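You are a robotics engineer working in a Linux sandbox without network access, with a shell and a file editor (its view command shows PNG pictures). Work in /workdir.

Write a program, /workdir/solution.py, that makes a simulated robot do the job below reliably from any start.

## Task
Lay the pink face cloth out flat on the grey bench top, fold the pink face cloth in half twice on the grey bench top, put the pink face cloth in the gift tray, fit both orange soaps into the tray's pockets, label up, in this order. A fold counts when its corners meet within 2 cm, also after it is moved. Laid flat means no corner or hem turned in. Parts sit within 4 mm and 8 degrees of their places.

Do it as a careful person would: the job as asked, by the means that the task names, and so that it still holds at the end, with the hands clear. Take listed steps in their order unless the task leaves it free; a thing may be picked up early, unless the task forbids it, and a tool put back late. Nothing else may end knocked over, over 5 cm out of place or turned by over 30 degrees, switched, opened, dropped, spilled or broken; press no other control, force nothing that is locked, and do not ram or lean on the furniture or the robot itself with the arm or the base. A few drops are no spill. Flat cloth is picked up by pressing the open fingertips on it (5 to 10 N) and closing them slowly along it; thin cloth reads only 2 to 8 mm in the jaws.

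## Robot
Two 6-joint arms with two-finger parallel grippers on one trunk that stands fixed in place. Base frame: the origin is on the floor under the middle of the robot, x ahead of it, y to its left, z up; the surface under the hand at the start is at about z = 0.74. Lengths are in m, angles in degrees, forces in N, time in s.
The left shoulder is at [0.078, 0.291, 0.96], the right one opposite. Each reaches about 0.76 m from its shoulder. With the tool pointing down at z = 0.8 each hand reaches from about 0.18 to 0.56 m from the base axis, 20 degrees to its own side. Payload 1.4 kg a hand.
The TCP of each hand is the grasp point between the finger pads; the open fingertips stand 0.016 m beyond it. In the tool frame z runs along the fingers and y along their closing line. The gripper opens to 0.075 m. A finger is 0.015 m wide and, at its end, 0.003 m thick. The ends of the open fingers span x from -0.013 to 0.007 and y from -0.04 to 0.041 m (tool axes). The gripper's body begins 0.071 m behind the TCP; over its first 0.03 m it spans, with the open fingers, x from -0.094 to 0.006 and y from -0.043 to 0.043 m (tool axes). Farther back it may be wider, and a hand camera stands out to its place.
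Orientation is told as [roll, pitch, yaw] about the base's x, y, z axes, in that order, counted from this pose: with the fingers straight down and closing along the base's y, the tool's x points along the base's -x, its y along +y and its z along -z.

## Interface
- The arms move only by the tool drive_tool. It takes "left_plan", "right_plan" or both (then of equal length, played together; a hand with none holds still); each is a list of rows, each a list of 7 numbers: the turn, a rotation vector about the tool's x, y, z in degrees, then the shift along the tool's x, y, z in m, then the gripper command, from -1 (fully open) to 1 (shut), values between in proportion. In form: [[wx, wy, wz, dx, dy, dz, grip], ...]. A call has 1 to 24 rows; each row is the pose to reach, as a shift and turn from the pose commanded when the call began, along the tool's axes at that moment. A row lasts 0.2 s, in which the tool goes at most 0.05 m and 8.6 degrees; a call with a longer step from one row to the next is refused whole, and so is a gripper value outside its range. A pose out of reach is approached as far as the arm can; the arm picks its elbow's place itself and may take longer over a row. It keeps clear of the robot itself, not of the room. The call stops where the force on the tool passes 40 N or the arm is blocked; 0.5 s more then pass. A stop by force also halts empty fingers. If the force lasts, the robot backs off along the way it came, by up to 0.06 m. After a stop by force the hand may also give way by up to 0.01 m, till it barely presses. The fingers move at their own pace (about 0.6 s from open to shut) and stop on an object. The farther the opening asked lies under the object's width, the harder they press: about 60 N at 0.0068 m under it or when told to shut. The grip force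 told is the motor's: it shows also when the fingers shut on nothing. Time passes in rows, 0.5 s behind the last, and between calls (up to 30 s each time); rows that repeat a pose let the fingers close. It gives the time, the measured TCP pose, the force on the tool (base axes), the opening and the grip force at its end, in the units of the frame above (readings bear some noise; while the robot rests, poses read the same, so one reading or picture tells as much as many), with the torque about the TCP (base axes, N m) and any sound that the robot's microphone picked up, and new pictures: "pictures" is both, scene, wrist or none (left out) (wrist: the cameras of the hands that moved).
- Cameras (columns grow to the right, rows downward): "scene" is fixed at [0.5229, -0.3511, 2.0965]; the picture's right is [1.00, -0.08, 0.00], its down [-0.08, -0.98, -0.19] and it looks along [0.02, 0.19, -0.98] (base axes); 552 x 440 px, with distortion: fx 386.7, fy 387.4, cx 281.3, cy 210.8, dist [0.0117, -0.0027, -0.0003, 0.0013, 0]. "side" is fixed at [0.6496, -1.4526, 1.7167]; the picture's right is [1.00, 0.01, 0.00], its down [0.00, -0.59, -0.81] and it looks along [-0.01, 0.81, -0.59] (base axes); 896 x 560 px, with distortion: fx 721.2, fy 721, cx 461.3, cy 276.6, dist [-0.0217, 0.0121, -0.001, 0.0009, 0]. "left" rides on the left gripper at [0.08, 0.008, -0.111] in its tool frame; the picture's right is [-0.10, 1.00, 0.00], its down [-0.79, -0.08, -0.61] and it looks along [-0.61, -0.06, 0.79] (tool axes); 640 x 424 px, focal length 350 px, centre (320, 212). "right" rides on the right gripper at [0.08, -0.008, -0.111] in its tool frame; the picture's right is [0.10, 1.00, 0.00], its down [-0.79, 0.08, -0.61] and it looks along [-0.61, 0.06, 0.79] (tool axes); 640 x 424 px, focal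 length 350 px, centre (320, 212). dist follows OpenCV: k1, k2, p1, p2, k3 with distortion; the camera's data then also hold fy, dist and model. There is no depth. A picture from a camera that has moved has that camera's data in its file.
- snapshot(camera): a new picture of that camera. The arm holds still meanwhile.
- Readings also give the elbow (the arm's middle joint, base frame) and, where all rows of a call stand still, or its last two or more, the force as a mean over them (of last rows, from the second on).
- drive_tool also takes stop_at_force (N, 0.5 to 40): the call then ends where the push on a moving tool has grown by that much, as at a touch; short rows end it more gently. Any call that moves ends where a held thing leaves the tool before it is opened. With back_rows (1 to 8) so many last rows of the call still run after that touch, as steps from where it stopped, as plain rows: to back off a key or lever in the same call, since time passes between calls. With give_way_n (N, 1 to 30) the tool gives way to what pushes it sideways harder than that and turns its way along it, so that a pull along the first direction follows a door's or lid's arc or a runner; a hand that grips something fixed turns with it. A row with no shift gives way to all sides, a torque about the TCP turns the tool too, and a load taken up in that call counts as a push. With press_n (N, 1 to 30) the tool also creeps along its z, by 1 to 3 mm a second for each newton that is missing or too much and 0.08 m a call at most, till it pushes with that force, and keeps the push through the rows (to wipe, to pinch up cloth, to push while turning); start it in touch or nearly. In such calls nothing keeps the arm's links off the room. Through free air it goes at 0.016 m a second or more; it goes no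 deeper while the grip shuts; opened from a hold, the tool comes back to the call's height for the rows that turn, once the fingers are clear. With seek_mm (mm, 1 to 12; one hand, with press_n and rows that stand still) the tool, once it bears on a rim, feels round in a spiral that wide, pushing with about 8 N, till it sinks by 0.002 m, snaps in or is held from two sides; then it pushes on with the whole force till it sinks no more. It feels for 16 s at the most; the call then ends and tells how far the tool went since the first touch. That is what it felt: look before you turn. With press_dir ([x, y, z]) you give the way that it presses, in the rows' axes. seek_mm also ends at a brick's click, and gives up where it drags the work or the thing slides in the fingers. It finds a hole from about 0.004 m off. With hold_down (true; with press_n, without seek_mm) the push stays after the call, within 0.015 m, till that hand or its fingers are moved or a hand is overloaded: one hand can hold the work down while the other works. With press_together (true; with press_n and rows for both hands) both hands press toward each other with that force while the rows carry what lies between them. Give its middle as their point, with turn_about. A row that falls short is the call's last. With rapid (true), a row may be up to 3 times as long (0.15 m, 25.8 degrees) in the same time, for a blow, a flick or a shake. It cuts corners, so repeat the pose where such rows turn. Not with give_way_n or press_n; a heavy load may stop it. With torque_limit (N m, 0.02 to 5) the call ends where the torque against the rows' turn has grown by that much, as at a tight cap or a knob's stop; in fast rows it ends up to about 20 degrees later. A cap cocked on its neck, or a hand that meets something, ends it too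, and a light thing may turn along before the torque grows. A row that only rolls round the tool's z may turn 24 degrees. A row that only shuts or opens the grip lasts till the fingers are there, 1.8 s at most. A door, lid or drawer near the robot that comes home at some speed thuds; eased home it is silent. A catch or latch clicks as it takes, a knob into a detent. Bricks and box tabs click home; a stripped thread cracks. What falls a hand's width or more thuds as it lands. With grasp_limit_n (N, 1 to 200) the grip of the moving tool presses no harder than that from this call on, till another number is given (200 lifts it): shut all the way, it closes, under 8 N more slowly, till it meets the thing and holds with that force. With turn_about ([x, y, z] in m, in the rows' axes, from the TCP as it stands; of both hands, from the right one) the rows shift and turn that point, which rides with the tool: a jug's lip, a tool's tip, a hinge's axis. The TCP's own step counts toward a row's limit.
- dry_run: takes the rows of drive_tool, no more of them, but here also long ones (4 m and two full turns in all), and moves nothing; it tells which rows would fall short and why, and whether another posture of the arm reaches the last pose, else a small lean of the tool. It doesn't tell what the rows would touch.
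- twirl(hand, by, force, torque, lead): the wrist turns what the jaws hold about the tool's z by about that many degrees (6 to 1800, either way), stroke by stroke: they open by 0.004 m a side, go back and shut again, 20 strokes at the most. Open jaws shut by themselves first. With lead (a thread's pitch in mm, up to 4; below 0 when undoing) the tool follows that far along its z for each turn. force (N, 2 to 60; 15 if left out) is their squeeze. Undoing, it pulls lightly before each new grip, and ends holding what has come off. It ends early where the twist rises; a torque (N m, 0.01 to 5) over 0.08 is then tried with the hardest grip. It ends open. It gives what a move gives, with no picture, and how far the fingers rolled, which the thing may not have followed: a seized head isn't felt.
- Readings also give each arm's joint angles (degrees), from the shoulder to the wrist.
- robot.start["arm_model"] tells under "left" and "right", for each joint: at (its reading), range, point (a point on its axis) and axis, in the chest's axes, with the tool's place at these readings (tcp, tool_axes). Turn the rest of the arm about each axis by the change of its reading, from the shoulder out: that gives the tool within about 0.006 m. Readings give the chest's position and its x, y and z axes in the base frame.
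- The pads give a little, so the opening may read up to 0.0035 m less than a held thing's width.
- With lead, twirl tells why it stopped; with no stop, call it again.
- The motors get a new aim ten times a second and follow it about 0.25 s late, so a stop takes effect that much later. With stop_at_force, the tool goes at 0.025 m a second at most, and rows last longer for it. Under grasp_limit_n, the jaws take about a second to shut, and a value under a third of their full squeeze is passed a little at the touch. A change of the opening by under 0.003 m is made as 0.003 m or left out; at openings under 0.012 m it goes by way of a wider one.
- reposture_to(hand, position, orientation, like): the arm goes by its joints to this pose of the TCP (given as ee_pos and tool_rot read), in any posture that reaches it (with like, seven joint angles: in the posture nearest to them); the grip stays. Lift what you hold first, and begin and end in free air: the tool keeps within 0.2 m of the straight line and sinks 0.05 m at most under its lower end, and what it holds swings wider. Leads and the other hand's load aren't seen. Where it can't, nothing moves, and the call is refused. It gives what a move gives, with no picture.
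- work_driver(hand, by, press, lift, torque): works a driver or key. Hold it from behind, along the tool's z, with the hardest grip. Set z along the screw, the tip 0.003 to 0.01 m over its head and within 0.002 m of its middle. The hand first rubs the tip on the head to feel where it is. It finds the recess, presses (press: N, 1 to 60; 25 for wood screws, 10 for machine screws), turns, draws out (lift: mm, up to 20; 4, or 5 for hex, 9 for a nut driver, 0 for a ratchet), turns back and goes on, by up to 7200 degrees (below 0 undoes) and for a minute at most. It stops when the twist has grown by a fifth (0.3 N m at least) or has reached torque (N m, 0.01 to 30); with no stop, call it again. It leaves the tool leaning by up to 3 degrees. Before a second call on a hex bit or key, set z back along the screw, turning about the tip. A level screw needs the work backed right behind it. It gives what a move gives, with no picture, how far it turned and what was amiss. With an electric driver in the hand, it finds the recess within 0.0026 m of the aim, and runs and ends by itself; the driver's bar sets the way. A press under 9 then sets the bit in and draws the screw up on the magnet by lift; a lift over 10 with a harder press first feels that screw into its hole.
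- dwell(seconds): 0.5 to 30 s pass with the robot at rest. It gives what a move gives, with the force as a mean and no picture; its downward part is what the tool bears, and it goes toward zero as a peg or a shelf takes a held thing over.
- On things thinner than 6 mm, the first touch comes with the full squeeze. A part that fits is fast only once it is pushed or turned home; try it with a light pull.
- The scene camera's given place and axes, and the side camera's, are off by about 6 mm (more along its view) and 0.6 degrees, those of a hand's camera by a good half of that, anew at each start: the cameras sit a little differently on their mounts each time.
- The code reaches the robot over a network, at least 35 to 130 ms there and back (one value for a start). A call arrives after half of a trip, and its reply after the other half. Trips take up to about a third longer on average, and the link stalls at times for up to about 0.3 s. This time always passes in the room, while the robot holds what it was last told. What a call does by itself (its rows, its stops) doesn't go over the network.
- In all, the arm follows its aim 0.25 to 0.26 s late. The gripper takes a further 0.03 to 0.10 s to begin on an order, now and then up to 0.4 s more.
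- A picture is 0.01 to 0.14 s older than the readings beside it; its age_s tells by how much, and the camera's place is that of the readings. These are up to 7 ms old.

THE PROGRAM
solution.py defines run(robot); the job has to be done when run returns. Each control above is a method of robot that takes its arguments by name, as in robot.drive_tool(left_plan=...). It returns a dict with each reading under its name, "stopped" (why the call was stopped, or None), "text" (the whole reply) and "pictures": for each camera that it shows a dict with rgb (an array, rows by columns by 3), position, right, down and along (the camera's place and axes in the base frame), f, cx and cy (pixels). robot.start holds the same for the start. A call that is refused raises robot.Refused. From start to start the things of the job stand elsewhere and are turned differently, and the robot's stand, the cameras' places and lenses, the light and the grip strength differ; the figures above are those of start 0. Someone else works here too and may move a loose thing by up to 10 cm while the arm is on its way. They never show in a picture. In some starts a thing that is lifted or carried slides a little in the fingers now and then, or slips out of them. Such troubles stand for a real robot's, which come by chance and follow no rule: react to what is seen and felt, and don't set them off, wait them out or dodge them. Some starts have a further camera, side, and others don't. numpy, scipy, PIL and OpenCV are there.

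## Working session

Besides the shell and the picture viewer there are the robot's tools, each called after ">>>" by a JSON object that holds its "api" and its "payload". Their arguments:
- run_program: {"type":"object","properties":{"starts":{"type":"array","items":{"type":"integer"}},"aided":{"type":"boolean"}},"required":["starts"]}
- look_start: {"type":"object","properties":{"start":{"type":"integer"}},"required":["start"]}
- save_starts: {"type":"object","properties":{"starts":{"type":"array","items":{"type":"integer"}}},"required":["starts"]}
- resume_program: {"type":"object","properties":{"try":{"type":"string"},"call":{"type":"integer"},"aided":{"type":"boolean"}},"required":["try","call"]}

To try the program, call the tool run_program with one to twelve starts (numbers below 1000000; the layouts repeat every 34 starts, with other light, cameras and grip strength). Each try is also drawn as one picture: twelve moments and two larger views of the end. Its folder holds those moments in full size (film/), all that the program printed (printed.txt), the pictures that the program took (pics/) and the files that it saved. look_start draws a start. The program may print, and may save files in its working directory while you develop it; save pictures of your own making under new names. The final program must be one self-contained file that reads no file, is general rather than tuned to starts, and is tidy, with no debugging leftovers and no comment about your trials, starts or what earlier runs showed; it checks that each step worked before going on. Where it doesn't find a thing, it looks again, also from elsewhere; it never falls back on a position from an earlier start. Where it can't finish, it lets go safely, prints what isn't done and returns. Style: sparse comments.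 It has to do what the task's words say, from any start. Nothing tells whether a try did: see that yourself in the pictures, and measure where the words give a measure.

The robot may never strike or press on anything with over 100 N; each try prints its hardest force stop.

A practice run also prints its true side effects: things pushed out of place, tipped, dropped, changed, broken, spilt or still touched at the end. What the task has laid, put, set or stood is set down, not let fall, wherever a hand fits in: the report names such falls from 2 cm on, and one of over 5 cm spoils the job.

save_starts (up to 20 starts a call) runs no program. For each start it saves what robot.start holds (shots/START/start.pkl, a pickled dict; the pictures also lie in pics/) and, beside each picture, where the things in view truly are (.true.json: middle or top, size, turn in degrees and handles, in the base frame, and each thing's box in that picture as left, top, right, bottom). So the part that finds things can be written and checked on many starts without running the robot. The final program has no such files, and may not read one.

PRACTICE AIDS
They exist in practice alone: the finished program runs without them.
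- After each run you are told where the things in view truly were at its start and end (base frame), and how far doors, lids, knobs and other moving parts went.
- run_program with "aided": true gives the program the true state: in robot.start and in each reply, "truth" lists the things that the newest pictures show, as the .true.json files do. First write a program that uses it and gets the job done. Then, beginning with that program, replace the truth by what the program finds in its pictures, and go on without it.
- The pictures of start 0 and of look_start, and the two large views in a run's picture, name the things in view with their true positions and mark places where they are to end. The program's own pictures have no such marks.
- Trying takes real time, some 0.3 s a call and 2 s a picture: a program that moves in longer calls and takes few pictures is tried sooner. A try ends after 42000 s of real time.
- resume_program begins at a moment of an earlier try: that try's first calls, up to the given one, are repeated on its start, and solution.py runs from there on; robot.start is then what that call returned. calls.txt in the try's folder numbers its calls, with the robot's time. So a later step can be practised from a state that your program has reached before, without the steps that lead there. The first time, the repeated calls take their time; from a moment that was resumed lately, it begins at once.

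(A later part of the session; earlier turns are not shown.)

```bash
cd /workdir; sed -n 228,490p src/e_cloth.py
```

```text
        dev_show(self.rig, list(ways), 'carry')  #DEV
        return done and all(self.rig.width(h) > 0.0008 for h in ways)

    def let_go(self):
        """Bring whatever is held down to the bench, open and lift off."""
        rig, width = self.rig, 0.045
        paths = {}
        for hand in HANDS:
            p, R = rig.arms[hand].goal
            if tips(p, R)[2] > BENCH + 0.045 and 0.0008 < rig.width(hand) < 0.025:
                paths[hand] = [(*leaning(hand, tips(p, R)[:2], 0.04, R), None)]
        if paths:
            rig.move(paths)
        poses = {h: rig.arms[h].goal for h in HANDS if rig.arms[h].width < 0.025}
        if poses:
            rig.move({h: [(p + f * width / 2 * abs(R[2, 1]) * UP, R, f * width) for f in (0.3, 0.65, 1)]
                      for h, (p, R) in poses.items()}, hold=1)
        rig.rise(HANDS, 0.1)

    def attempt(self, step, *details):
        """Make a step, let go whatever comes of it, and look again."""
        if NOW[0] > VAR['cap']: raise TimeoutError  #DEV
        try:
            step(*details)
        except (Failed, self.rig.robot.Refused) as why:
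            print(f'A step was cut short: {why}')
            log('NOTE cut short', why)  #DEV
        self.let_go()
        return self.look()

    # Spreading

    def staleness(self, xy):
        return sum(norm(xy - old) < 0.03 for old in self.tried[-10:] + 4 * self.doubled)

    def hems(self, outline):
        """Pairs of corners that may be the ends of one hem: (doubt, corner, next corner), the likeliest first."""
        corners = [c for c in outline.corners if sum(norm(c.xy - old) < 0.045 for old in self.doubled) < 2]
        found = []
        for i, a in enumerate(corners):
            for b in (corners[(i + k) % len(corners)] for k in (1, 2, 3)[:len(corners) - 1]):
                length = norm(b.xy - a.xy)
                doubt = (abs(length - CLOTH) + outline.bulge(a, b)
                         + 0.002 * (max(a.angle - 100, 0) + max(b.angle - 100, 0)))
                if doubt < 0.065 and length < CLOTH + 0.02:
                    found.append((1000 * doubt + 5 * (self.staleness(a.xy) + self.staleness(b.xy)), a, b))
        return sorted(found, key=lambda f: f[0])

    def lay_stop(self, hand, x, z):
        return self.place(0.025 + x, SIGN[hand] * (CLOTH / 2 - 0.018)), z

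    def hem_holds(self, a, b):
        """Ways for both hands to take a hem by its ends: (cost, spots, orientations at the end)."""
        inward = left_of(unit(b.xy - a.xy))
        for pair, by_edge in itertools.product(((a, b), (b, a)), (True, False)):
            ends, side = dict(zip(HANDS, pair)), unit(pair[0].xy - pair[1].xy)
            square = wrap(bearing(left_of(self.ahead)) - bearing(side))
            if abs(square) > 92:
                continue
            if by_edge:
                places = {h: c.xy - SIGN[h] * 0.018 * side + 0.012 * inward for h, c in ends.items()}
                options = {h: grasps(h, places[h] + self.shift[h], along(inward, 7), 20) for h in HANDS}
            else:
                places = {h: c.xy + 0.02 * c.inward for h, c in ends.items()}
                options = {h: grasps(h, places[h] + self.shift[h], across(c.inward), 40) for h, c in ends.items()}
            for hand in HANDS:
                xy, z = self.lay_stop(hand, 0, 0)
                finals = [tool(yaw_of(R) + square, 12) for _, R in options[hand]]
                options[hand] = [o for o, R in zip(options[hand], finals)
                                 if abs(wrap(yaw_of(R) - bearing(xy - base_of(hand)[:2]))) < 106]
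            found = pair_of_grasps(places, options, 0.025)
            if found:
                cost, turns = found
                spots = {h: Spot(places[h] + 0.016 * inward, c.xy, turns[h], inward) if by_edge
                         else Spot(places[h], c.xy, turns[h]) for h, c in ends.items()}
                cost = (0.2 * cost + 0.1 * abs(square) + 0.5 * max(abs(square) - 68, 0)
                        + (0 if by_edge else 15 + 20 * (pair[0] is b)))
                yield cost, spots, {h: tool(yaw_of(turns[h]) + square, 12) for h in HANDS}

    def hang_and_lay(self, outline, spots, turns):
        """Lift a hem till the cloth hangs free, then draw it down flat toward the robot."""
        log('LAY', 'corner' if spots['left'].inward is None else 'edge', *[s.mark.round(2) for s in spots.values()])  #DEV

        def ways(*stops):
            return {h: [self.lay_stop(h, share * x, z) for x, z in stops] for h in HANDS}

        share = 1.0
        while share > 0.75 and max(norm(way[0][0] + self.shift[h] - base_of(h)[:2])
                                   for h, way in ways((0.34, 0)).items()) > 0.73:
            share -= 0.02

        self.tried += [s.mark for s in spots.values()]
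        if not (self.pinch(outline.points, spots, 0.044)
                and self.carry({h: [(s.at, 0.04)] for h, s in spots.items()}, {h: s.R for h, s in spots.items()})):
            return
        # A thick hold may be a crease and not a corner: it is used only when met for the second time.
        doubled = [h for h in spots if self.rig.width(h) > 0.0056]
        if doubled and not self.doubled:
            log('NOTE doubled')  #DEV
            self.doubled = [spots[h].mark for h in doubled]
            return
        self.doubled = 2 * [self.place(0, SIGN[h] * CLOTH / 2) for h in doubled]
        if self.carry(ways((0.15, 0.2), (0.26, 0.31), (0.34, 0.295)), turns, 0.03, hold=3):
            self.carry(ways((0.34, 0.275), (0.34, 0.275), (0.25, 0.24), (0.16, 0.165), (0.095, 0.09), (0.06, 0.055),
                            (0.035, 0.032), (0.015, 0.017), (0, 0.008)), turns, 0.12, rapid=True)

    def drags_to_bring(self, outline, a, b):
        """Drags by either end of a hem, costed by how well it then lies for both hands."""
        drags = []
        for corner, other, sign in ((a, b, 1), (b, a, -1)):
            for x in np.arange(0.0, 0.26, 0.03):
                for y in np.arange(-0.13, 0.2, 0.03):
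                    to = self.place(x, y)
                    swing, buckle = swing_of(corner.xy, outline.centre, to)
                    if buckle < 20 and norm(to - corner.xy) > 0.05:
                        end = to + rz(math.radians(swing))[:2, :2] @ (other.xy - corner.xy)
                        cost = (norm(to - self.place(0.04, 0.13 * sign)) ** 2
                                + norm(end - self.place(0.04, -0.13 * sign)) ** 2
                                + 20 * min((end - self.near) @ self.ahead + 0.03, 0) ** 2)
                        drags.append((cost + 0.01 * self.staleness(corner.xy) + 0.001 * buckle, corner, to))
        return drags

    def drags_to_open(self, outline):
        """Long outward drags, by the corners that look most like the cloth's own."""
        drags, care = [], 4.0 if outline.area > 0.7 * CLOTH ** 2 else 1.5
        for corner in outline.corners:
            for x, y, cost in ((-0.03, 0.12, 0), (-0.03, 0.04, 3), (0, -0.12, 15), (0.24, 0.17, 45), (0.2, -0.1, 55)):
                to = self.place(x, y)
                way = to - corner.xy
                if norm(way) > 0.08:
                    cost += (2 * max(corner.angle - 100, 0) + 15 * self.staleness(corner.xy)
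                             + 20 * unit(way) @ corner.inward + 250 * (corner.xy - outline.centre) @ self.ahead
                             + 200 * max(0.23 - norm(way), 0) + care * swing_of(corner.xy, outline.centre, to)[1])
                    drags.append((cost, corner, to))
        return drags

    def within_reach(self, drags):
        """For each corner its cheapest drag that a hand can make: (hand, spot, where to)."""
        options, done = {}, set()
        for _, corner, to in sorted(drags, key=lambda d: d[0]):
            at = corner.xy + 0.02 * corner.inward
            if corner not in options:
                options[corner] = [(*o, h) for h in HANDS
                                   for o in grasps(h, at + self.shift[h], across(corner.inward), 60)[:1]]
            usable = [o for o in options[corner] if norm(to - base_of(o[2])[:2]) < 0.62]
            if usable and corner not in done:
                done.add(corner)
                _, R, hand = min(usable, key=lambda o: o[0])
                yield hand, Spot(at, corner.xy, R), to

    def drag(self, outline, hand, spot, to):
        self.tried.append(spot.mark)
        log('PULL', hand, spot.mark, to)  #DEV
        if self.pinch(outline.points, {hand: spot}, 0.044, 3):
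            way, azimuth = to - spot.mark, bearing(to - base_of(hand)[:2])
            yaw = wrap(yaw_of(spot.R) - azimuth) + swing_of(spot.mark, outline.centre, to)[0]
            if self.carry({hand: [(spot.at + 0.15 * way, 0.04)]}, {hand: spot.R}, 0.03):
                self.doubled = []
                self.carry({hand: [(spot.at + 0.9 * way, 0.025), (spot.at + way, 0.007)]},
                           {hand: tool(azimuth + np.clip(yaw, -95, 95))}, 0.03)

    def shake_out(self, outline):
        """Lift the cloth by one point till it hangs free, and draw it down over the work area."""
        holds = []
        for corner, depth in itertools.product(outline.corners, (0.025, 0.045, 0.07)):
            at = corner.xy + depth * corner.inward
            inside, outside = -self.overhang(at), (abs(self.in_tray(at)) - TRAY[:2]).max()
            for hand in HANDS if max(inside, outside) > 0.033 else ():
                holds += [(cost + 600 * depth + 25 * self.staleness(corner.xy), hand, Spot(at, corner.xy, R), inside > 0)
                          for cost, R in grasps(hand, at + self.shift[hand], across(corner.inward), 60)[:1]]
        if not holds:
            raise Failed('no hand can pinch the cloth')
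        _, hand, spot, on_bed = min(holds, key=lambda h: h[0])
        log('SHAKE', hand, spot.at, on_bed)  #DEV
        self.tried.append(spot.mark)
        self.doubled = []
        base, near = base_of(hand)[:2], self.place(0, 0.05 * SIGN[hand] - 0.03)
        far = near + 0.22 * self.ahead
        far = base + min(norm(far - base), 0.62) * unit(far - base)
        turn = {hand: tool(bearing(far - base))}
        if (self.pinch(outline.points, {hand: spot}, 0.044, 3, level=BED_LEVEL * on_bed)
                and self.carry({hand: [(spot.at, 0.1)]}, {hand: spot.R})
                and self.carry({hand: [(spot.at, 0.33), (far, 0.4)]}, turn, 0.035, hold=4)):
            self.carry({hand: [(far, 0.3), ((far + near) / 2, 0.1), (near, 0.025), (near, 0.007)]}, turn, 0.035)

    def moves(self, outline, stuck):
        """The moves that may spread the cloth further, the best first."""
        hems = self.hems(outline) if outline.area > 0.56 * CLOTH ** 2 else []
        holds = [(doubt + cost, *hold) for doubt, *hem in hems[:4] for cost, *hold in self.hem_holds(*hem)]
        log('  holds', [round(h[0]) for h in holds], [round(h[0]) for h in hems])  #DEV
        for cost, *hold in sorted(holds, key=lambda h: h[0])[:3]:
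            if cost < hems[0][0] + 55 + 20 * stuck:
                yield self.hang_and_lay, *hold
        for drags in [self.drags_to_bring(outline, *hem[1:]) for hem in hems[:1]] + [self.drags_to_open(outline)]:
            for drag in self.within_reach(drags):
                yield self.drag, *drag
        yield self.shake_out,

    def spread(self, outline, tangled):
        """Work on the cloth till it lies flat where both hands can fold it."""
        stuck, best, idle = 0, 0.0, 6 * tangled
        for _ in range(40):
            if outline.is_flat() and self.near_corners(outline):
                return outline
            if outline.area > best + 0.002:
                best, idle = outline.area, idle * (not best)
            if idle > (11 if outline.area > 0.7 * CLOTH ** 2 else 5) or self.touches_tray(outline):
                moves, best, idle = [(self.shake_out,)], 0.0, -1
            else:
                moves = list(itertools.islice(self.moves(outline, stuck), stuck // 2 + 1))
            move, *details = moves[stuck // 2 % len(moves)]
            before, outline = outline, self.attempt(move, outline, *details)
            stuck, idle = stuck + 1 if outline.is_like(before) else 0, idle + 1
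        raise Failed('the cloth does not lie flat')

    # Folding

    def frame_of(self, outline, ahead=None):
        """The outline's corners, near left, near right, far right, far left, and its axes."""
        quad = outline.quad()
        quad = np.roll(quad, -int(np.argmin((quad + np.roll(quad, -1, 0)) @ (self.ahead if ahead is None else ahead))), 0)
        return quad, unit(quad[2] + quad[3] - quad[0] - quad[1]), unit(quad[0] + quad[3] - quad[1] - quad[2])

    def steady(self, hand, *poses, least=-12):
        """Orientations of one pitch for the fingertips at places (xy, yaw, roll), or None."""
        for pitch in sorted(range(least, 45, 2), key=abs):
            turns = [tool(yaw, pitch, roll) for _, yaw, roll in poses]
            places = [xy + self.shift[hand] for xy, *_ in poses]
            if all(reaches(hand, over(xy + k * unit(xy - base_of(hand)[:2]), z, R), R)
                   for xy, R in zip(places, turns) for k, z in ((-0.006, -0.02), (0.012, 0), (0.012, 0.04))):
                return turns
        return None

    def near_corners(self, outline):
        """The pinches for the first fold, if the flat cloth lies well for it."""
        quad, u, v = self.frame_of(outline)
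        if norm((quad[0] + quad[1]) / 2 - self.near) > 0.07 or u @ self.ahead < 0.95:
            return None
        spots = {}
        for hand, corner in zip(HANDS, quad):
            s = SIGN[hand]
            at, yaw = corner - s * 0.022 * v + 0.036 * u, bearing(-s * v)
            turns = self.steady(hand, (at - 0.019 * u, yaw, s * 5), (corner - s * 0.022 * v + 0.13 * u, yaw, 0), least=14)
            if not turns:
                return None
            spots[hand] = Spot(at, corner, turns[1], u, 0.003)
        return spots

    def unroll(self, pins, level, width, rock=0.0, sweep=0.0):
        """Undo a pinch: one finger pins the layers down while the other lets their edge out.

        The pinning finger leaves by a `sweep` over the edge, which lays it down if it still stands.
        """
        def stop(spot, w, z, out):
            xy, *rest = spot.stop(w, z, rock * w)
            return xy - out * sweep * spot.inward, *rest

        def stops(*steps):
            return {h: [stop(s, w, self.floor[h] + level + z, out) for w, z, out in steps] for h, s in pins.items()}

        widths = np.linspace(0.014, width, math.ceil((width - 0.014) / 0.009) + 1)
        self.carry(stops(*[(w, 0, 0) for w in widths]), hold=1)
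        dev_phase(self, 'open', len(pins) % 2 + 1)  #DEV
```

```bash
cd /workdir; cat src/d_things.py
```

```text
# ---------------------------------------------------------------- the tray and the soaps

# The tray's frame lies at the middle of its rim, x toward the pockets; a soap's at its centre, x lengthwise.
TRAY = np.array([0.134, 0.103, 0.032])
WALL, DIVIDER = 0.006, 0.069
BED, HALF_BED = np.array([-0.031, 0, -0.027]), 0.097
POCKETS = np.array([[0.1, 0.0462, -0.003], [0.1, -0.0462, -0.003]])
LIP, POCKET_DEPTH = np.array([0.022, 0.0277, 0]), 0.008
SOAP, ROUND, BAND = np.array([0.026, 0.02, 0.01]), 0.0018, 0.0143
CUBE = np.array([[x, y, z] for x in (1, -1) for y in (1, -1) for z in (1, -1)])
BRIGHT, WARM, WOODEN = np.array([[0.4, 0.4, 0.4], [1, 0, -1], [1, 1, -1]])


def level_pose(xy, z, yaw):
    return np.array([xy[0], xy[1], z]), rz(math.radians(yaw))


def points_of(pose, points):
    return pose[0] + np.asarray(points, float) @ pose[1].T


def within(frame, pose):
    """A pose as told in another's frame."""
    return frame[1].T @ (pose[0] - frame[0]), frame[1].T @ pose[1]


def carried(frame, pose):
    return frame[0] + frame[1] @ pose[0], frame[1] @ pose[1]


def tray_edges():
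    """Edges as (start, end, the way across them, the colour that is lost on crossing)."""
    x, y = TRAY[:2] - WALL / 2
    bars = [((-x, y, 0), (x, y, 0)), ((x, y, 0), (x, -y, 0)), ((x, -y, 0), (-x, -y, 0)),
            ((-x, -y, 0), (-x, y, 0)), ((DIVIDER, y, 0), (DIVIDER, -y, 0))]
    edges = []
    for a, b in np.array(bars):
        run = unit(b - a) * WALL
        for out in (np.cross(run, UP), np.cross(UP, run)):
            edges.append((a + run + out / 2, b - run + out / 2, out, WOODEN))
    for pocket, side in itertools.product(POCKETS, ((1, 0, 0), (-1, 0, 0), (0, 1, 0), (0, -1, 0))):
        middle, run = pocket + side * LIP, 0.9 * np.cross(side, UP) * LIP
        edges.append((middle - run, middle + run, -np.array(side), BRIGHT))
    return edges


def soap_edges(eye, sunk):
    """The edges of a soap that are seen from `eye`, a point in its frame; a pocket hides the foot of a `sunk` one."""
    x, y, z = np.eye(3)
    core, edges = SOAP - ROUND, []
    faces = [s * axis for axis in (z, y, x) for s in (1, -1)]
    shown = [face @ eye > abs(face) @ SOAP + 0.05 * norm(eye) for face in faces]
    for i, face in enumerate(faces):
        for j, other in enumerate(faces):
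            if not shown[i] or face @ other or shown[j] and i > 0:
                continue
            run, axis = np.cross(face, other), (face + other) * core
            out = unit(face + other) if shown[j] else unit(np.cross(run, eye - axis))
            middle, end = axis + ROUND * out * np.sign(out @ (face + other)), abs(run) @ core
            spans = [(-end, -BAND - 0.001), (BAND + 0.001, end)] if run @ x else [(-end, end)]
            if shown[j]:
                spans = [(0.002 - BAND, BAND - 0.002)] if run @ x else spans
            edges += [(middle + a * run, middle + b * run, other, BRIGHT if shown[j] else WARM) for a, b in spans]
        if shown[i] and not face @ x:
            run = np.cross(face, x) * core
            edges += [(face * SOAP + s * BAND * x - run, face * SOAP + s * BAND * x + run, -s * x, WARM)
                      for s in (1, -1)]
    floor = np.array([-1, -1, -0.002 if sunk else -1])
    return [(np.maximum(a, floor), np.maximum(b, floor), *rest) for a, b, *rest in edges if max(a[2], b[2]) > floor[2]]


def fit_edges(view, edges, pose, doubt, step, blurs):
    """Pull a pose, known to `doubt` (shifts, turns), onto the picture's edges: (share of them found, pose)."""
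    rows = [(a + f * (b - a), unit(b - a), unit(out), colour) for a, b, out, colour in edges
            for f in np.linspace(0, 1, int(norm(b - a) / step) + 2)]
    points, tangents, outs, colours = map(np.array, zip(*rows))
    image = cv2.GaussianBlur(view.rgb / view.grey.astype(np.float32), (0, 0), 0.7)
    prior = np.diag(1 / np.r_[doubt[:3], np.radians(doubt[3:])] ** 2)
    x = np.zeros(6)

    def moved(x):
        return pose[0] + x[:3], turn_of(x[3:]) @ pose[1]

    def project(x, offset=0):
        return view.pixels(points_of(moved(x), points + offset))

    def drops(at, normal, offsets):
        uv = (at[:, None] + offsets[:, None] * normal[:, None]).astype(np.float32)
        gap = (1.2 * normal[:, None]).astype(np.float32)
        before, after = (cv2.remap(image, uv + s * gap, None, cv2.INTER_LINEAR) for s in (-1, 1))
        seen = np.minimum(*(cv2.remap(view.seen, uv + 2 * s * gap, None, cv2.INTER_NEAREST) for s in (-1, 1)))
        return np.maximum(((before - after) * colours[:, None]).sum(-1), 0) * seen, seen

    for blur in blurs:
        at = project(x)
        normal = (project(x, 1e-3 * tangents) - at)[:, ::-1] * [1, -1]
        normal *= np.sign((normal * (project(x, 1e-3 * outs) - at)).sum(1, keepdims=True))
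        normal /= np.linalg.norm(normal, axis=1, keepdims=True) + 1e-9
        offsets = np.arange(-2 * blur - 1, 2 * blur + 1.1, 0.5)
        pull = drops(at, normal, offsets)[0] ** 3 * np.exp(-0.5 * (offsets / blur) ** 2)
        shift = pull @ offsets / (pull.sum(1) + 1e-9)
        weight = np.minimum(np.cbrt(pull.max(1)) / 0.15, 1) ** 2 / (blur ** 2 + 2 * shift ** 2) / 4
        J = np.stack([((project(x + d) - at) * normal).sum(1) / 1e-4 for d in 1e-4 * np.eye(6)], 1)
        x += np.linalg.solve(J.T * weight @ J + prior, J.T @ (weight * shift) * 1.3 - prior @ x)
    drop, seen = drops(project(x), normal, np.zeros(1))
    return float(np.minimum(drop / 0.12, 1).sum() / max(seen.sum(), 0.25 * len(seen))), moved(x)


def fit_tray(view, pose, doubt, blurs=(8, 6, 5, 4, 3, 3, 2, 2, 1.5, 1.5, 1.5)):
    return fit_edges(view, tray_edges(), pose, doubt, 0.003, blurs)


def fit_soap(view, pose, doubt, sunk):
    for stage in ((8, 6, 5, 4, 3, 3, 2, 2), (2, 1.5, 1.5, 1.5)):
        edges = soap_edges(pose[1].T @ (view.at - pose[0]), sunk)
        if not edges:
            return 0.0, pose
        score, pose = fit_edges(view, edges, pose, doubt, 0.0012, stage)
    return score, pose


def best_of(fits):
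    return max(fits, key=lambda fit: fit[0])


def rough_tray(view, low, high, yaws, least=0.2):
    """The place and yaw, but for a half turn, at which the tray's outline best fits the wood in view."""
    patch = Patch(view, low, high, 0.004, BENCH + 0.02)
    wood, (a, b) = (2 * patch.wood() - 1) * patch.seen * (1 - patch.pink()), TRAY[:2]
    margin = [(s * (a + 0.02), 0, 0.015, b) for s in (1, -1)] + [(0, s * (b + 0.02), a, 0.015) for s in (1, -1)]
    scores = np.array([patch.mean_over(wood, yaw, (0, 0, a, b)) - 0.5 * patch.mean_over(wood, yaw, *margin)
                       for yaw in yaws])
    k, row, column = np.unravel_index(scores.argmax(), scores.shape)
    DBG['rough'] = round(float(scores.max()), 2)  #DEV
    return (patch.xy[row, column], yaws[k]) if scores.max() > least else None


def find_tray(view):
    """The tray's pose in a fixed camera's picture, or None."""
    rough = rough_tray(view, (0.05, -0.85), (1.0, 0.75), np.arange(0, 180, 5))
    if rough is None:
        return None
    score, pose = best_of(fit_tray(view, level_pose(rough[0], BENCH + TRAY[2], rough[1] + flip),
                                   (0.02, 0.02, 0.005, 0.3, 0.3, 5), (4, 3, 3, 2, 2, 1.5, 1.5))
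                          for flip in (0, 180))
    DBG['tray'] = DBG['rough'], score  #DEV
    return pose if score > 0.35 else None


def follow_tray(view, pose):
    """The tray's pose if it has been pushed away from `pose`, else None; a hand may hide half of it."""
    xy, doubt = pose[0][:2], (0.02, 0.02, 0.002, 0.3, 0.3, 3)
    place, yaw = rough_tray(view, xy - 0.3, xy + 0.3, bearing(pose[1][:, 0]) + np.arange(-10, 11, 5), -math.inf)
    starts = [pose] + [level_pose(place + 0.012 * k * heading(yaw + 90 * i), pose[0][2], yaw)
                       for i, k in ((0, 0), (0, 1), (1, 1), (2, 1), (3, 1))]
    old, *others = [fit_tray(view, start, doubt, (4, 3, 3, 2, 2, 1.5, 1.5)) for start in starts]
    score, new = best_of([(old[0] + 0.06, old[1]), *others])
    DBG['follow'] = round(old[0], 2), round(score, 2)  #DEV
    return new if score > 0.3 and norm(new[0] - pose[0]) > 0.015 else None


def sight_tray(view, guess, least=0.62):
    """The tray's full pose in a hand camera's picture, or None."""
    doubt = (0.02, 0.02, 0.012, 4, 4, 5)
    fits = [fit_tray(view, guess, doubt)]
    if fits[0][0] < 0.85:
        rough = rough_tray(view, guess[0][:2] - 0.3, guess[0][:2] + 0.3,
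                           bearing(guess[1][:, 0]) + np.arange(-30, 31, 5))
        for dx, dy in [(0, 0), (1, 0), (-1, 0), (0, 1), (0, -1), (1, 1), (1, -1), (-1, 1), (-1, -1)] if rough else []:
            start = level_pose(rough[0] + 0.011 * np.array([dx, dy]), BENCH + TRAY[2], rough[1])
            fits.append(fit_tray(view, start, doubt, (14, 12, 10, 8, 8, 6, 6, 5, 4, 3, 3, 2, 2, 1.5, 1.5)))
    score, pose = best_of(fits)
    DBG['tray'] = [round(f[0], 2) for f in fits]  #DEV
    return pose if score > least else None


def sight_soap(view, guess, spread=0.008, sunk=False):
    """The full pose of a soap that lies about at `guess`, or None."""
    doubt = (0.01, 0.01, 0.008, 4, 4, 10)
    offsets = [(0, 0, 0), (1, 0, 0), (-1, 0, 0), (0, 1, 0), (0, -1, 0), (0, 0, 1), (0, 0, -1)]
    fits = [fit_soap(view, (guess[0] + spread * np.array(offset), guess[1]), doubt, sunk) for offset in offsets]
    score, pose = best_of(fits)
    DBG['soap'] = [round(f[0], 2) for f in fits]  #DEV
    return pose if score > 0.6 else None


def find_soaps(view, low=(0.1, -0.7), high=(0.78, 0.6), z=BENCH + 0.014):
    """Rough poses of the soaps that lie label up, the clearest first."""
    patch = Patch(view, low, high, 0.002, z + SOAP[2])
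    orange = ramp(patch.red + patch.yellow, 0, 0.9) * patch.seen
    green = ramp(patch.red, 0, -0.4) * (patch.yellow > -0.02) * patch.seen
    middle, half, yaws, scores = (SOAP[0] + BAND) / 2, (SOAP[0] - BAND) / 2, np.arange(0, 180, 10), []
    for yaw in yaws:
        ends = np.minimum(*(patch.mean_over(orange, yaw, (s * middle, 0, half, SOAP[1])) for s in (1, -1)))
        band = patch.mean_over(orange, yaw, (0, 0, BAND - 0.003, SOAP[1]))
        stripe = np.maximum(*(patch.mean_over(green, yaw, (0, s * 0.015, 0.012, 0.005)) for s in (1, -1)))
        scores.append(np.maximum(ends - band, 0) * (0.25 + ramp(stripe, 0.02, 0.3)))
    scores = np.array(scores)
    best, found = scores.max(0), []
    while best.max() > max(0.08, 0.25 * scores.max()) and len(found) < 2:
        spot = np.unravel_index(best.argmax(), best.shape)
        DBG.setdefault('soaps', []).append(round(float(best.max()), 2))  #DEV
        found.append(level_pose(patch.xy[spot], z, yaws[scores[:, spot[0], spot[1]].argmax()]))
        best[np.linalg.norm(patch.xy - patch.xy[spot], axis=2) < 0.055] = 0
    DBG.setdefault('soaps', []).append(round(float(best.max()), 2))  #DEV
    return found


DBG = {}  #DEV
```

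```bash
cd /workdir; cat src/a_base.py src/c_rig.py
```

```text
"""Spread a face cloth, fold it twice, lay it in the gift tray and seat two soaps."""
import itertools
import math
import re

import cv2
import numpy as np
from scipy.optimize import least_squares
from scipy.spatial.transform import Rotation as Rot

BENCH = 0.74
TIP = 0.016
SPAN = 0.075
CLOTH = 0.265
SIGN = {'left': 1.0, 'right': -1.0}
HANDS = tuple(SIGN)
UP = np.array([0.0, 0.0, 1.0])
DOWN = np.diag([-1.0, 1.0, -1.0])


class Failed(Exception):
    """A step that did not work."""


# ---------------------------------------------------------------- geometry

def norm(v):
    return float(np.linalg.norm(v))


def unit(v):
    return np.asarray(v, float) / max(norm(v), 1e-9)


def bearing(v):
    return math.degrees(math.atan2(v[1], v[0]))


def heading(a):
    return np.array([math.cos(math.radians(a)), math.sin(math.radians(a))])


def left_of(v):
    return np.array([-v[1], v[0]])


def wrap(a, period=360):
    return (a + period / 2) % period - period / 2


def rx(a):
    c, s = math.cos(a), math.sin(a)
    return np.array([[1, 0, 0], [0, c, -s], [0, s, c]])


def ry(a):
    c, s = math.cos(a), math.sin(a)
    return np.array([[c, 0, s], [0, 1, 0], [-s, 0, c]])


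def rz(a):
    c, s = math.cos(a), math.sin(a)
    return np.array([[c, -s, 0], [s, c, 0], [0, 0, 1]])


def turn_of(vector):
    return cv2.Rodrigues(np.asarray(vector, float))[0]


def turn_between(a, b):
    return Rot.from_matrix(a.T @ b).as_rotvec()


def tool(yaw, pitch=0.0, roll=0.0):
    """Fingers down and closing across `yaw`; pitch points them along it, roll to its left."""
    return rz(math.radians(yaw)) @ rx(math.radians(roll)) @ ry(-math.radians(pitch)) @ DOWN


def over(xy, height, R):
    """TCP position that has the fingertips `height` above the bench at xy."""
    return np.array([xy[0], xy[1], BENCH + height]) - TIP * R[:, 2]


def tips(p, R):
    return p + TIP * R[:, 2]


# ---------------------------------------------------------------- arm model

UPPER, FORE, WRIST, BEND = 0.264, 0.2522, 0.0737, math.radians(13.76)
HAND = np.array([0.044, 0.0, 0.1666])
LIMITS = np.radians([[-144, 169], [-84, 114], [38, 171], [-82, 82], [7, 173], [-112, 112]])
STIFFNESS = np.array([80.0, 80.0, 80.0, 10.0, 10.0, 10.0])
FRICTION = np.radians([0.3, 1.2, 0.9, 0.65, 0.4, 0.55])
# Spheres round the gripper, the wrist and the camera: tool x, y, z and radius.
BULK = np.array([[0, 0.03, 0, 0.012], [0, -0.03, 0, 0.012], [-0.02, 0.04, -0.09, 0.022],
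                 [-0.02, -0.04, -0.09, 0.022], [-0.06, 0, -0.095, 0.045],
                 [-0.044, 0, -0.1666, 0.069], [0.09, 0, -0.111, 0.02]])
PLATFORM = np.array([0.175, 0.41, 0.865])


def base_of(hand):
    return np.array([0.06, 0.3 * SIGN[hand], 0.96])


def forward(hand, q):
    """TCP position, orientation and position Jacobian at joint angles q."""
    s = SIGN[hand]
    A = rz(-s * q[0])

    def link(a):
        return A[:, 0] * math.sin(a) + UP * math.cos(a)

    shoulder = base_of(hand) + 0.02 * A[:, 0]
    elbow = shoulder + UPPER * link(q[1])
    knuckle = elbow + FORE * link(q[1] + q[2] - BEND)
    pitch = q[1] + q[2] + q[3]
    wrist = knuckle + WRIST * link(pitch)
    B = A @ ry(pitch - math.pi)
    C = B @ rx(s * (q[4] - math.pi / 2))
    R = C @ rz(s * q[5]) @ DOWN
    p = wrist + R @ HAND
    axes = np.array([-s * UP, A[:, 1], A[:, 1], A[:, 1], s * B[:, 0], s * C[:, 2]])
    points = np.array([base_of(hand), shoulder, elbow, knuckle, wrist, wrist])
    return p, R, np.cross(axes, p - points).T


def inverse(hand, p, R):
    s = SIGN[hand]
    w = p - R @ HAND - base_of(hand)
    azimuth = math.atan2(w[1], w[0])
    M = rz(-azimuth) @ R @ DOWN
    pitch = math.atan2(M[0, 2], M[2, 2]) + math.pi
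    x = math.hypot(w[0], w[1]) - 0.02 - WRIST * math.sin(pitch)
    z = w[2] - WRIST * math.cos(pitch)
    k = (x * x + z * z - UPPER ** 2 - FORE ** 2) / (2 * UPPER * FORE)
    if abs(k) > 1:
        return None
    bend = math.acos(k)
    lift = math.atan2(x, z) - math.atan2(FORE * math.sin(bend), UPPER + FORE * k)
    side = math.asin(-max(-1.0, min(1.0, M[1, 2])))
    return np.array([-s * azimuth, lift, bend + BEND, pitch - lift - bend - BEND,
                     s * side + math.pi / 2, s * math.atan2(M[1, 0], M[1, 1])])


def reaches(hand, p, R):
    q = inverse(hand, p, R)
    if q is None or (q < LIMITS[:, 0]).any() or (q > LIMITS[:, 1]).any():
        return False
    centres = p + BULK[:, :3] @ R.T
    beyond = np.maximum(np.c_[centres[:, 0], abs(centres[:, 1]), centres[:, 2]] - PLATFORM, 0)
    post = np.linalg.norm(centres[:, :2] - base_of(hand)[:2], axis=1) - 0.06
    return bool((np.minimum(np.linalg.norm(beyond, axis=1), post) > BULK[:, 3]).all())


def gap_between(a, b):
    """Free room between two grippers at poses a and b."""
    ca, cb = a[0] + BULK[:, :3] @ a[1].T, b[0] + BULK[:, :3] @ b[1].T
    return float((np.linalg.norm(ca[:, None] - cb, axis=2) - BULK[:, 3, None] - BULK[:, 3]).min())


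def leaning(hand, xy, height, R):
    """The pose nearest to R with the fingertips at a place, leaning as far as the reach needs."""
    out = unit(np.asarray(xy) - base_of(hand)[:2])
    axis = np.array([out[1], -out[0], 0])
    for twist in (0, 10, -10, 20, -20, 35, -35):
        for tilt in [*range(0, 76, 2), *range(-2, -30, -2)]:
            Q = turn_of(axis * math.radians(tilt)) @ rz(math.radians(twist)) @ R
            if reaches(hand, over(xy, height, Q), Q):
                return over(xy, height, Q), Q
    raise Failed(f'the {hand} hand cannot reach [{xy[0]:.2f}, {xy[1]:.2f}]')


def grasps(hand, xy, wanted, slack=0):
    """Ways to set the fingertips down at xy, near one of the (yaw, roll) wanted: (cost, orientation)."""
    found = []
    margin = 0.012 * unit(np.asarray(xy) - base_of(hand)[:2])
    for rank, (yaw, roll) in enumerate(wanted):
        for off in range(-slack, slack + 1, 10 if slack > 20 else 5):
            for pitch in range(-32, 37, 4):
                R = tool(yaw + off, pitch, roll)
                if all(reaches(hand, over(xy + k * margin, z, R), R) for k, z in ((-0.5, -0.02), (1, 0), (1, 0.04))):
                    found.append((abs(off) + 0.7 * abs(pitch) + 12 * rank, R))
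    return sorted(found, key=lambda f: f[0])


def across(direction):
    """Both ways of closing the fingers across a direction."""
    return [(bearing(direction), 0), (bearing(direction) + 180, 0)]


def along(inward, lean):
    """Both ways of closing the fingers along a direction, pointing into it by `lean`."""
    return [(bearing(inward) - 90, lean), (bearing(inward) + 90, -lean)]


def yaw_of(R):
    return bearing(R[:, 1]) - 90


def pitch_of(R):
    return math.degrees(math.asin(R[:2, 2] @ heading(yaw_of(R))))


# ---------------------------------------------------------------- motion

class Arm:
    """What one arm was told, what it is meant to do, and how it lags."""

    def __init__(self, pose, width):
        self.sent = self.goal = pose
        self.width = width
        self.adrift = False
        self.side = np.zeros(6)
        self.lead = np.array([-FRICTION, FRICTION])
        self.mounts = []
        self.cast = 0.25


class Rig:
    """Moves the hands through absolute poses, leading each joint by its friction."""

    def __init__(self, robot):
        self.robot = robot
        self.reply = robot.start
        self.scene = None, None
        self.has_side = 'side' in self.reply.get('pictures', {})
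        self.arms = {h: Arm(self.pose(h), 0.0 if self.squeeze(h) > 3 else self.width(h)) for h in HANDS}
        for hand in HANDS:
            if hand in self.reply.get('pictures', {}):
                self.hand_view(hand)

    def pose(self, hand):
        R = Rot.from_euler('xyz', self.reply[hand + '_tool_rot'], degrees=True).as_matrix() @ DOWN
        return np.array(self.reply[hand + '_ee_pos'], float), R

    def width(self, hand):
        return self.reply[hand + '_width']

    def squeeze(self, hand):
        return self.reply[hand + '_finger_force']

    def aims(self, hand, poses, push):
        arm = self.arms[hand]
        before, aims = inverse(hand, *arm.goal), []
        for p, R, width in poses:
            q = inverse(hand, p, R)
            if q is not None and before is not None:
                arm.side = np.clip(arm.side + (q - before) / math.radians(0.25), -1, 1)
                lead = arm.lead.mean(0) + arm.side * (arm.lead[1] - arm.lead[0]) / 2
                if push:
                    lead = lead - push * forward(hand, q)[2][2] / STIFFNESS
                p, R, _ = forward(hand, q + lead)
            aims.append((p, R, width))
            before = q
        return aims

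    @staticmethod
    def subdivide(starts, paths, step, degrees):
        rows, now = {h: [] for h in paths}, dict(starts)
        for stops in zip(*paths.values()):
            legs, count = {}, 1
            for hand, stop in zip(paths, stops):
                p0, R0, w0 = now[hand]
                now[hand] = p, R, w = [old if new is None else new for old, new in zip(now[hand], stop)]
                legs[hand] = p0, R0, w0, p - p0, turn_between(R0, R), w - w0
                count = max(count, math.ceil(norm(p - p0) / step - 1e-6),
                            math.ceil(math.degrees(norm(legs[hand][4])) / degrees - 1e-6))
            for hand, (p0, R0, w0, dp, dr, dw) in legs.items():
                rows[hand] += [(p0 + f * dp, R0 @ turn_of(f * dr), w0 + f * dw)
                               for f in np.arange(1, count + 1) / count]
        return rows

    def plans(self, rows):
        plans = {}
        for hand, poses in rows.items():
            (p0, R0), before = self.arms[hand].sent, np.zeros(3)
            plan = plans[hand + '_plan'] = []
            for p, R, width in poses:
                turn = np.degrees(turn_between(R0, R))
                before = min((turn, turn - 360 * unit(turn)), key=lambda t: norm(t - before))
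                plan.append(np.r_[before, R0.T @ (p - p0), np.clip(round(1 - 2 * width / SPAN, 4), -1, 1)].tolist())
        return plans

    def feasible(self, rows):
        sparse = {h: r[::-math.ceil(len(r) / 24)][::-1] for h, r in rows.items()}
        text = self.robot.dry_run(**self.plans(sparse))['text']
        if 'fall short' in text: log('  | DRY', text[:200])  #DEV
        return 'fall short' not in text

    def move(self, paths, step=0.03, push=0.0, hold=0, check=False, pictures=None, **options):
        """Play paths of (position, orientation, opening), None keeping a value; True if not cut short."""
        arms = {h: self.arms[h] for h in paths}
        sides = {h: a.side for h, a in arms.items()}
        pace = 3 if options.get('rapid') else 1
        poses = self.subdivide({h: (*a.goal, a.width) for h, a in arms.items()}, paths, step, 7.5 * pace)
        aims = {h: self.aims(h, poses[h], push) for h in arms}
        rows = self.subdivide({h: (*a.sent, a.width) for h, a in arms.items()}, aims, 0.049 * pace, 8.4 * pace)
        if check and not self.feasible(rows):
            for hand, arm in arms.items():
                arm.side = sides[hand]
            return False
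        rows = {h: r + r[-1:] * hold for h, r in rows.items()}
        left = len(next(iter(rows.values())))
        while left:
            done = min(left, 24)
            extra = {'pictures': pictures} if pictures and done == left else {}
            self.reply = self.robot.drive_tool(**self.plans({h: r[:done] for h, r in rows.items()}),
                                               **options, **extra)
            dev_reply(self.reply)  #DEV
            short = re.findall(r'out of reach.*?row (\d+).*?short by ([\d.]+) m', self.reply['text'])
            if short:
                done = min(int(row) for row, _ in short)
            for hand, arm in arms.items():
                *arm.sent, arm.width = rows[hand][done - 1]
                arm.adrift |= bool(short)
            if self.reply['stopped'] or any(float(by) > 0.003 for _, by in short):
                for hand, arm in arms.items():
                    arm.goal, arm.side = self.pose(hand), np.zeros(6)
                    if self.reply['stopped']:
                        arm.sent, arm.adrift = arm.goal, True
                return False
            rows, left = {h: r[done:] for h, r in rows.items()}, left - done
        for hand, arm in arms.items():
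            arm.goal = poses[hand][-1][:2]
        return True

    def stay(self, hands, rows=1, **options):
        return self.move({h: [(None, None, None)] * rows for h in hands}, **options)

    def grip(self, hands, width, **options):
        return self.move({h: [(None, None, width)] for h in hands}, **options)

    def travel(self, goals, width=None, then=None, **options):
        """Go to poses through free air along the joints' own arcs, and on through `then`."""
        paths = {}
        for hand, goal in goals.items():
            q0, q1 = inverse(hand, *self.arms[hand].goal), inverse(hand, *goal)
            paths[hand] = [(*goal, width)] if q0 is None else (q0, q1)
        count = 1
        for hand, ends in paths.items():
            if len(ends) == 2:
                (p0, R0), (p1, R1) = self.arms[hand].goal, goals[hand]
                count = max(count, math.ceil(norm(p1 - p0) / 0.037),
                            math.ceil(math.degrees(norm(turn_between(R0, R1))) / 7))
        for hand, ends in paths.items():
            if len(ends) == 2:
                floor = min(self.arms[hand].goal[0][2], goals[hand][0][2])
                steps = [forward(hand, ends[0] + (ends[1] - ends[0]) * k / count)[:2] for k in range(1, count + 1)]
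                paths[hand] = [(np.r_[p[:2], max(p[2], floor)], R, width) for p, R in steps]
            else:
                paths[hand] = ends * count
            paths[hand] += then[hand] if then else []
        return self.move(paths, step=0.044, check=True, **options)

    def settle(self, hands, within=0.002, tries=3, **options):
        """Work off what the joints' friction has left of the error."""
        for _ in range(tries):
            astray = []
            for hand in hands:
                arm, now = self.arms[hand], self.pose(hand)
                if norm(now[0] - arm.goal[0]) < within and norm(turn_between(now[1], arm.goal[1])) < 0.02:
                    continue
                wanted, reached = inverse(hand, *arm.goal), inverse(hand, *now)
                if wanted is None or reached is None:
                    continue
                astray.append(hand)
                for j, error in enumerate(wanted - reached):
                    if abs(error) > math.radians(0.07):
                        if abs(arm.side[j]) > 0.9:
                            arm.lead[int(arm.side[j] > 0), j] += 0.9 * error
                        arm.side[j] = math.copysign(1, error)
                arm.lead = np.clip(arm.lead, np.array([-FRICTION, FRICTION]) - 0.025,
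                                   np.array([-FRICTION, FRICTION]) + 0.025)
            if not astray:
                break
            self.stay(hands, 2, **options)

    def rise(self, hands, height, width=None):
        """Straight up until the fingertips are that high."""
        paths = {}
        for hand in hands:
            p, R = self.arms[hand].goal
            end = tips(p, R)
            if end[2] < BENCH + height - 0.002:
                paths[hand] = [(*leaning(hand, end[:2], height, R), width)]
        return self.move(paths) if paths else True

    def park(self, hands=HANDS):
        """Out of the way at the sides, with open fingers."""
        goals = {}
        for hand in hands:
            R = tool(55 * SIGN[hand])
            goal = over((0.21, 0.53 * SIGN[hand]), 0.17, R), R
            if norm(self.arms[hand].goal[0] - goal[0]) > 0.01:
                goals[hand] = goal
        self.rise(goals, 0.1)
        if goals and not self.travel(goals, SPAN):
            for hand in goals:
                self.arms[hand].adrift = True
        for hand, (p, R) in goals.items():
            arm = self.arms[hand]
            if arm.adrift:
                rpy = Rot.from_matrix(R @ DOWN).as_euler('xyz', degrees=True)
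                try:
                    self.reply = self.robot.reposture_to(hand=hand, position=p.tolist(), orientation=rpy.tolist())
                except self.robot.Refused:
                    continue
                dev_show(self, hand, 'reposture')  #DEV
                arm.sent = arm.goal = self.pose(hand) if self.reply['stopped'] else (p, R)
                arm.side, arm.adrift = np.zeros(6), False

    def hand_view(self, hand):
        """The hand camera's picture in the last reply, placed by the fingertips that it shows."""
        if hand not in self.reply.get('pictures', {}):
            self.stay([hand], pictures='wrist')
        arm, view = self.arms[hand], View(self.reply['pictures'][hand])
        p, R = self.pose(hand)
        if self.width(hand) > 0.035 and self.squeeze(hand) < 2:
            error = view.mount_error(p, R, self.width(hand))
            if error is not None:
                arm.mounts.append(error)
        if arm.mounts:
            view.at = view.at + R @ np.median(arm.mounts, 0)
        view.hide_gripper(p, R, self.width(hand))
        arm.cast = view.balance(view.seen, arm.cast)
        return view

    def fixed_view(self, camera='scene'):
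        reply = self.robot.snapshot(camera=camera)
        dev_reply(reply)  #DEV
        view = View(reply['pictures'][camera])
        ahead = [[0.3, -0.3, BENCH], [0.75, -0.3, BENCH], [0.75, 0.35, BENCH], [0.3, 0.35, BENCH]]
        region = cv2.fillConvexPoly(np.zeros_like(view.seen), view.pixels(ahead).astype(np.int32), 1)
        view.balance(region)
        return view

    def outlooks(self):
        """Views of the bench: the scene camera's first, then those from elsewhere."""
        self.park()
        if self.scene[0] is not self.reply:
            self.scene = self.reply, self.fixed_view()
        yield self.scene[1]
        yield self.fixed_view()
        if self.has_side:
            yield self.fixed_view('side')
        for y in (0.25, 0.0):
            for hand in HANDS:
                R = tool(0, 55)
                if self.travel({hand: leaning(hand, (0.4, y * SIGN[hand]), 0.4, R)}, hold=1, pictures='wrist'):
                    view = self.hand_view(hand)
                    self.park()
                    yield view

    def search(self, finder, what):
        for view in self.outlooks():
            found = finder(view)
            if found:
                return found
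        raise Failed(f'{what} is not to be seen')
```

```bash
cd /workdir; cat j5.py; cat u9.py; python3 u9.py 082 084 085 086 2>&1 | tail -30; sed -n 490,530p src/e_cloth.py
```

```text
import numpy as np,sys
from q import rows
from scipy.optimize import minimize
np.set_printoptions(suppress=True,precision=1,linewidth=150)
def comp(F): 
    Ba,Bx,Ca,Cx,Da,Dx=F.T
    return np.c_[Ba,Ca-Da,(Ca+Da-Ba)/2,Bx,Dx-Cx,(Cx+Dx-Bx)/2]
def back(K):
    Ba,cd,ma,Bx,dc,mx=K.T
    return np.c_[Ba,Bx,ma+Ba/2+cd/2,mx+Bx/2-dc/2,ma+Ba/2-cd/2,mx+Bx/2+dc/2]
def data(runs):
    S=[c for c in rows(runs) if 'stow' in c and c['stowm']<30 and c['fold2m']<30]
    return np.c_[comp(np.array([c['fold2'] for c in S])),comp(np.array([c['stow']-c['fold2'] for c in S])),np.array([c['f1'] for c in S])]
now=sys.argv[1].split(','); others=sys.argv[2:]
Z=data(now); mu=Z.mean(0); R=np.vstack([Z-mu]+[(lambda z:z-z.mean(0))(data([r])) for r in others])
print('        BAal CDal midal BAx DCx midx')
print('f2 ',mu[:6],R[:,:6].std(0)); print('d  ',mu[6:12],R[:,6:12].std(0)); print('f1 ',mu[12:],R[:,12:].std(0)); print('fin',mu[:6]+mu[6:12],(R[:,:6]+R[:,6:12]).std(0),len(Z),len(R))
rng=np.random.default_rng(0); N=40000; E=rng.multivariate_normal(np.zeros(16),np.cov(R.T),N)
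def mx(P):
    P=np.concatenate([np.zeros((len(P),1,2)),P.reshape(-1,3,2)],1)
    return np.max([np.linalg.norm(P[:,i]-P[:,j],axis=1) for i in range(4) for j in range(i)],0)
def parts(x):
    m=mu.copy(); m[0]+=x[0]; m[1]-=x[0]; m[2:6]+=x[1:]; m[12]-=x[2]; m[13]+=x[0]; m[14]+=x[3]; m[15]+=x[0]; X=m+E
    ok=lambda g:1/(1+np.exp((g-20.2)/0.5))
    return ok(np.maximum(np.hypot(X[:,12],X[:,13]),np.hypot(X[:,14],X[:,15]))),ok(mx(back(X[:,:6]))),ok(mx(back(X[:,:6]+X[:,6:12])))
for w in (0,0.4,1):
    def f(x):
        a,b,c=parts(x); return -np.mean((1-w+w*a)*b*c)
    r=minimize(f,np.zeros(5)+.5,method='Powell',options=dict(xtol=0.05,ftol=1e-4)); print(w,'shift BAal midal BAx DCx midx',r.x,round(-r.fun*100),round(-f(np.zeros(5))*100),[round(100*p.mean()) for p in parts(r.x)])
import re,glob,sys,numpy as np
from q import nums
np.set_printoptions(suppress=True,precision=1,linewidth=190)
def get(run):
  out=[]
  for f in sorted(glob.glob(f'runs/{run}_start*/log.txt')):
    t=open(f).read().replace('np.float64','')
    if 'FOLD2\n' not in t or 'ST fold2' not in t: continue
    pre=t.split('FOLD2\n')[0]; p=t.split('FOLD2\n')[-1].split('STOW')[0]; L=p.split('\n')
    sp=[nums(l)[0] for l in L if l.startswith('  SPAN') and 'None' not in l]; tr=[nums(l) for l in L if l.startswith('TR lay')]
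    if len(sp)!=2 or len(tr)!=3: continue
    st=lambda tag: nums([l for l in L if l.startswith('ST '+tag)][-1].split(tag)[1])
    f1=nums([l for l in pre.split('\n') if l.startswith('ST fold1')][-1].split('fold1')[1].replace('B-A','').replace('C-D',''))
    pp,f2=st('prepat2'),st('fold2'); T=np.array(tr)
    i=[k for k,l in enumerate(L) if l.startswith('TR lay')][-1]
    P=lambda l:np.array(nums(l.split('p=')[1])[:3])*1000
    adv=np.linalg.norm((P(L[i+1])-P(L[i-4]))[:2])
    A=T[:,20] if 0 else None
    # L tip 0:3 C 3:6 D 6:9 sh 9:11 Rtip 11:14 B 14:17 A 17:20
    g=[nums(l) for l in L if l.startswith('  gauge')][-1]
    out.append([*sp,*(T[:,1]-T[:,18]),T[2,1]-T[2,7],T[2,1]-T[2,4],adv,T[2,1]-T[2,18]-adv,pp[4],f2[4],f2[2],f2[0],f1[3],g[0],T[2,18]-T[0,18]])
  return np.array(out)
if __name__=='__main__':
  print('     sp1   sp2  tipA1 tipA2 tipA3 tip-D tip-C  adv  endA  ppD   D   C   B  f1CD gin dA')
  for r in sys.argv[1:]:
    X=get(r); print(r,X.mean(0),len(X)); print('   ',X.std(0))
     sp1   sp2  tipA1 tipA2 tipA3 tip-D tip-C  adv  endA  ppD   D   C   B  f1CD gin dA
082 [136.3 134.7  85.8  52.7  43.3 -17.1  -0.8  12.7  30.6  -1.2  -1.5 -10.2 -12.9 -15.7   0.8  -0.2] 12
    [1.5 1.4 3.7 6.8 7.5 7.4 6.2 2.2 7.9 4.4 5.1 3.9 2.8 4.4 1.3 0.4]
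084 [132.5 131.5  92.1  57.1  50.9 -15.5  -4.4  10.3  40.6   8.8   7.8  -5.7  -4.4 -11.4  -0.   -0.2] 12
    [1.7 1.6 6.2 7.1 6.9 4.  8.1 1.9 7.5 5.4 5.5 4.5 4.4 3.1 1.7 0.4]
085 [135.3 133.8  91.9  57.7  46.8 -15.3  -1.2  14.2  32.6   5.1   4.1  -8.5  -9.2 -13.6  -0.4  -0.4] 11
    [2.  2.  4.4 1.1 2.6 5.3 5.9 1.8 4.  4.  4.3 3.8 3.8 2.5 1.7 0.5]
086 [136.8 134.7  93.9  60.2  49.1 -16.1  -6.2  15.   34.1   6.9   6.7  -7.2  -7.8 -11.3   1.5  -0.3] 12
    [ 2.5  1.8  6.3 11.  12.   7.1  7.3  2.4 12.2  4.3  4.5  3.4  3.5  3.8  1.8  0.5]
        dev_phase(self, 'open', len(pins) % 2 + 1)  #DEV
        self.carry(stops((width, 0.009, 0), (width, 0.018, 0.1), (width, 0.025, 0.8), (width, 0.047, 1)))
        dev_phase(self, 'swept', len(pins) % 2 + 1)  #DEV

    def pat(self, pins, aside, level):
        """Pat the top layer beside the pins from the inside out, which lays down a ridge that a pinch has left."""
        dev_pat(self, 'prepat', pins)  #DEV
        steps = [(x, z, 0.008) for x in (0.022, 0.008, -0.006, -0.02) for z in (0.023, 0, 0, 0.023)]
        steps = [(0.022, 0.048, 0.008), *steps, (-0.02, 0.03, 0.03)]
        self.carry({h: [(s.at + aside + x * s.inward, self.floor[h] + level + z, w, s.R) for x, z, w in steps]
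                    for h, s in pins.items()}, None, 0.009)
        dev_pat(self, 'patted', pins)  #DEV

    def spans(self, hands, way, layers):
        """The length of the fold's lower part as each hand sees it, or None."""
        spans = []
        for hand in hands:
            out = left_of(way) * SIGN[hand]
            heights = self.lift[hand] + self.floor[hand] + np.array([0.001 + 0.004 * layers, 0.011 * layers])
            spans.append(span_of(self.rig.hand_view(hand), tips(*self.rig.pose(hand))[:2], way, out, heights))
        log('  SPAN', [s and round(1000 * s, 1) for s in spans], 0)  #DEV
        return None if None in spans else np.array(spans)

    def lay_on(self, shape, marks, ends, turns, way, layers, stages, veer=0.0):
        """Bring held edges down on `ends` by sight, steeply so that nothing slides, and let them unroll.

        Each stage is (stops, search, trust, spans, gains). The cameras look along the hem and judge that
        distance poorly, so it counts only by a share. The crease is steered to `spans` from the far edge.
        The gains are for its place, for its slant, and for taking back what earlier stages have pulled.
        The edges `veer` to the left only on the last leg, where that no longer rolls the crease aslant.
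        """
        rig, start, side, ends, pulled = self.rig, dict(self.shift), left_of(way), dict(ends), 0.0

        def approach(*stops, **options):
            return self.carry({h: [(xy - x * way, self.floor[h] + z) for x, z in stops] for h, xy in ends.items()},
                              turns, 0.015, hold=1, **options)

        for stops, search, trust, wanted, gains in stages:
            if not approach(*stops):
                break
            if search < 0.03:
```

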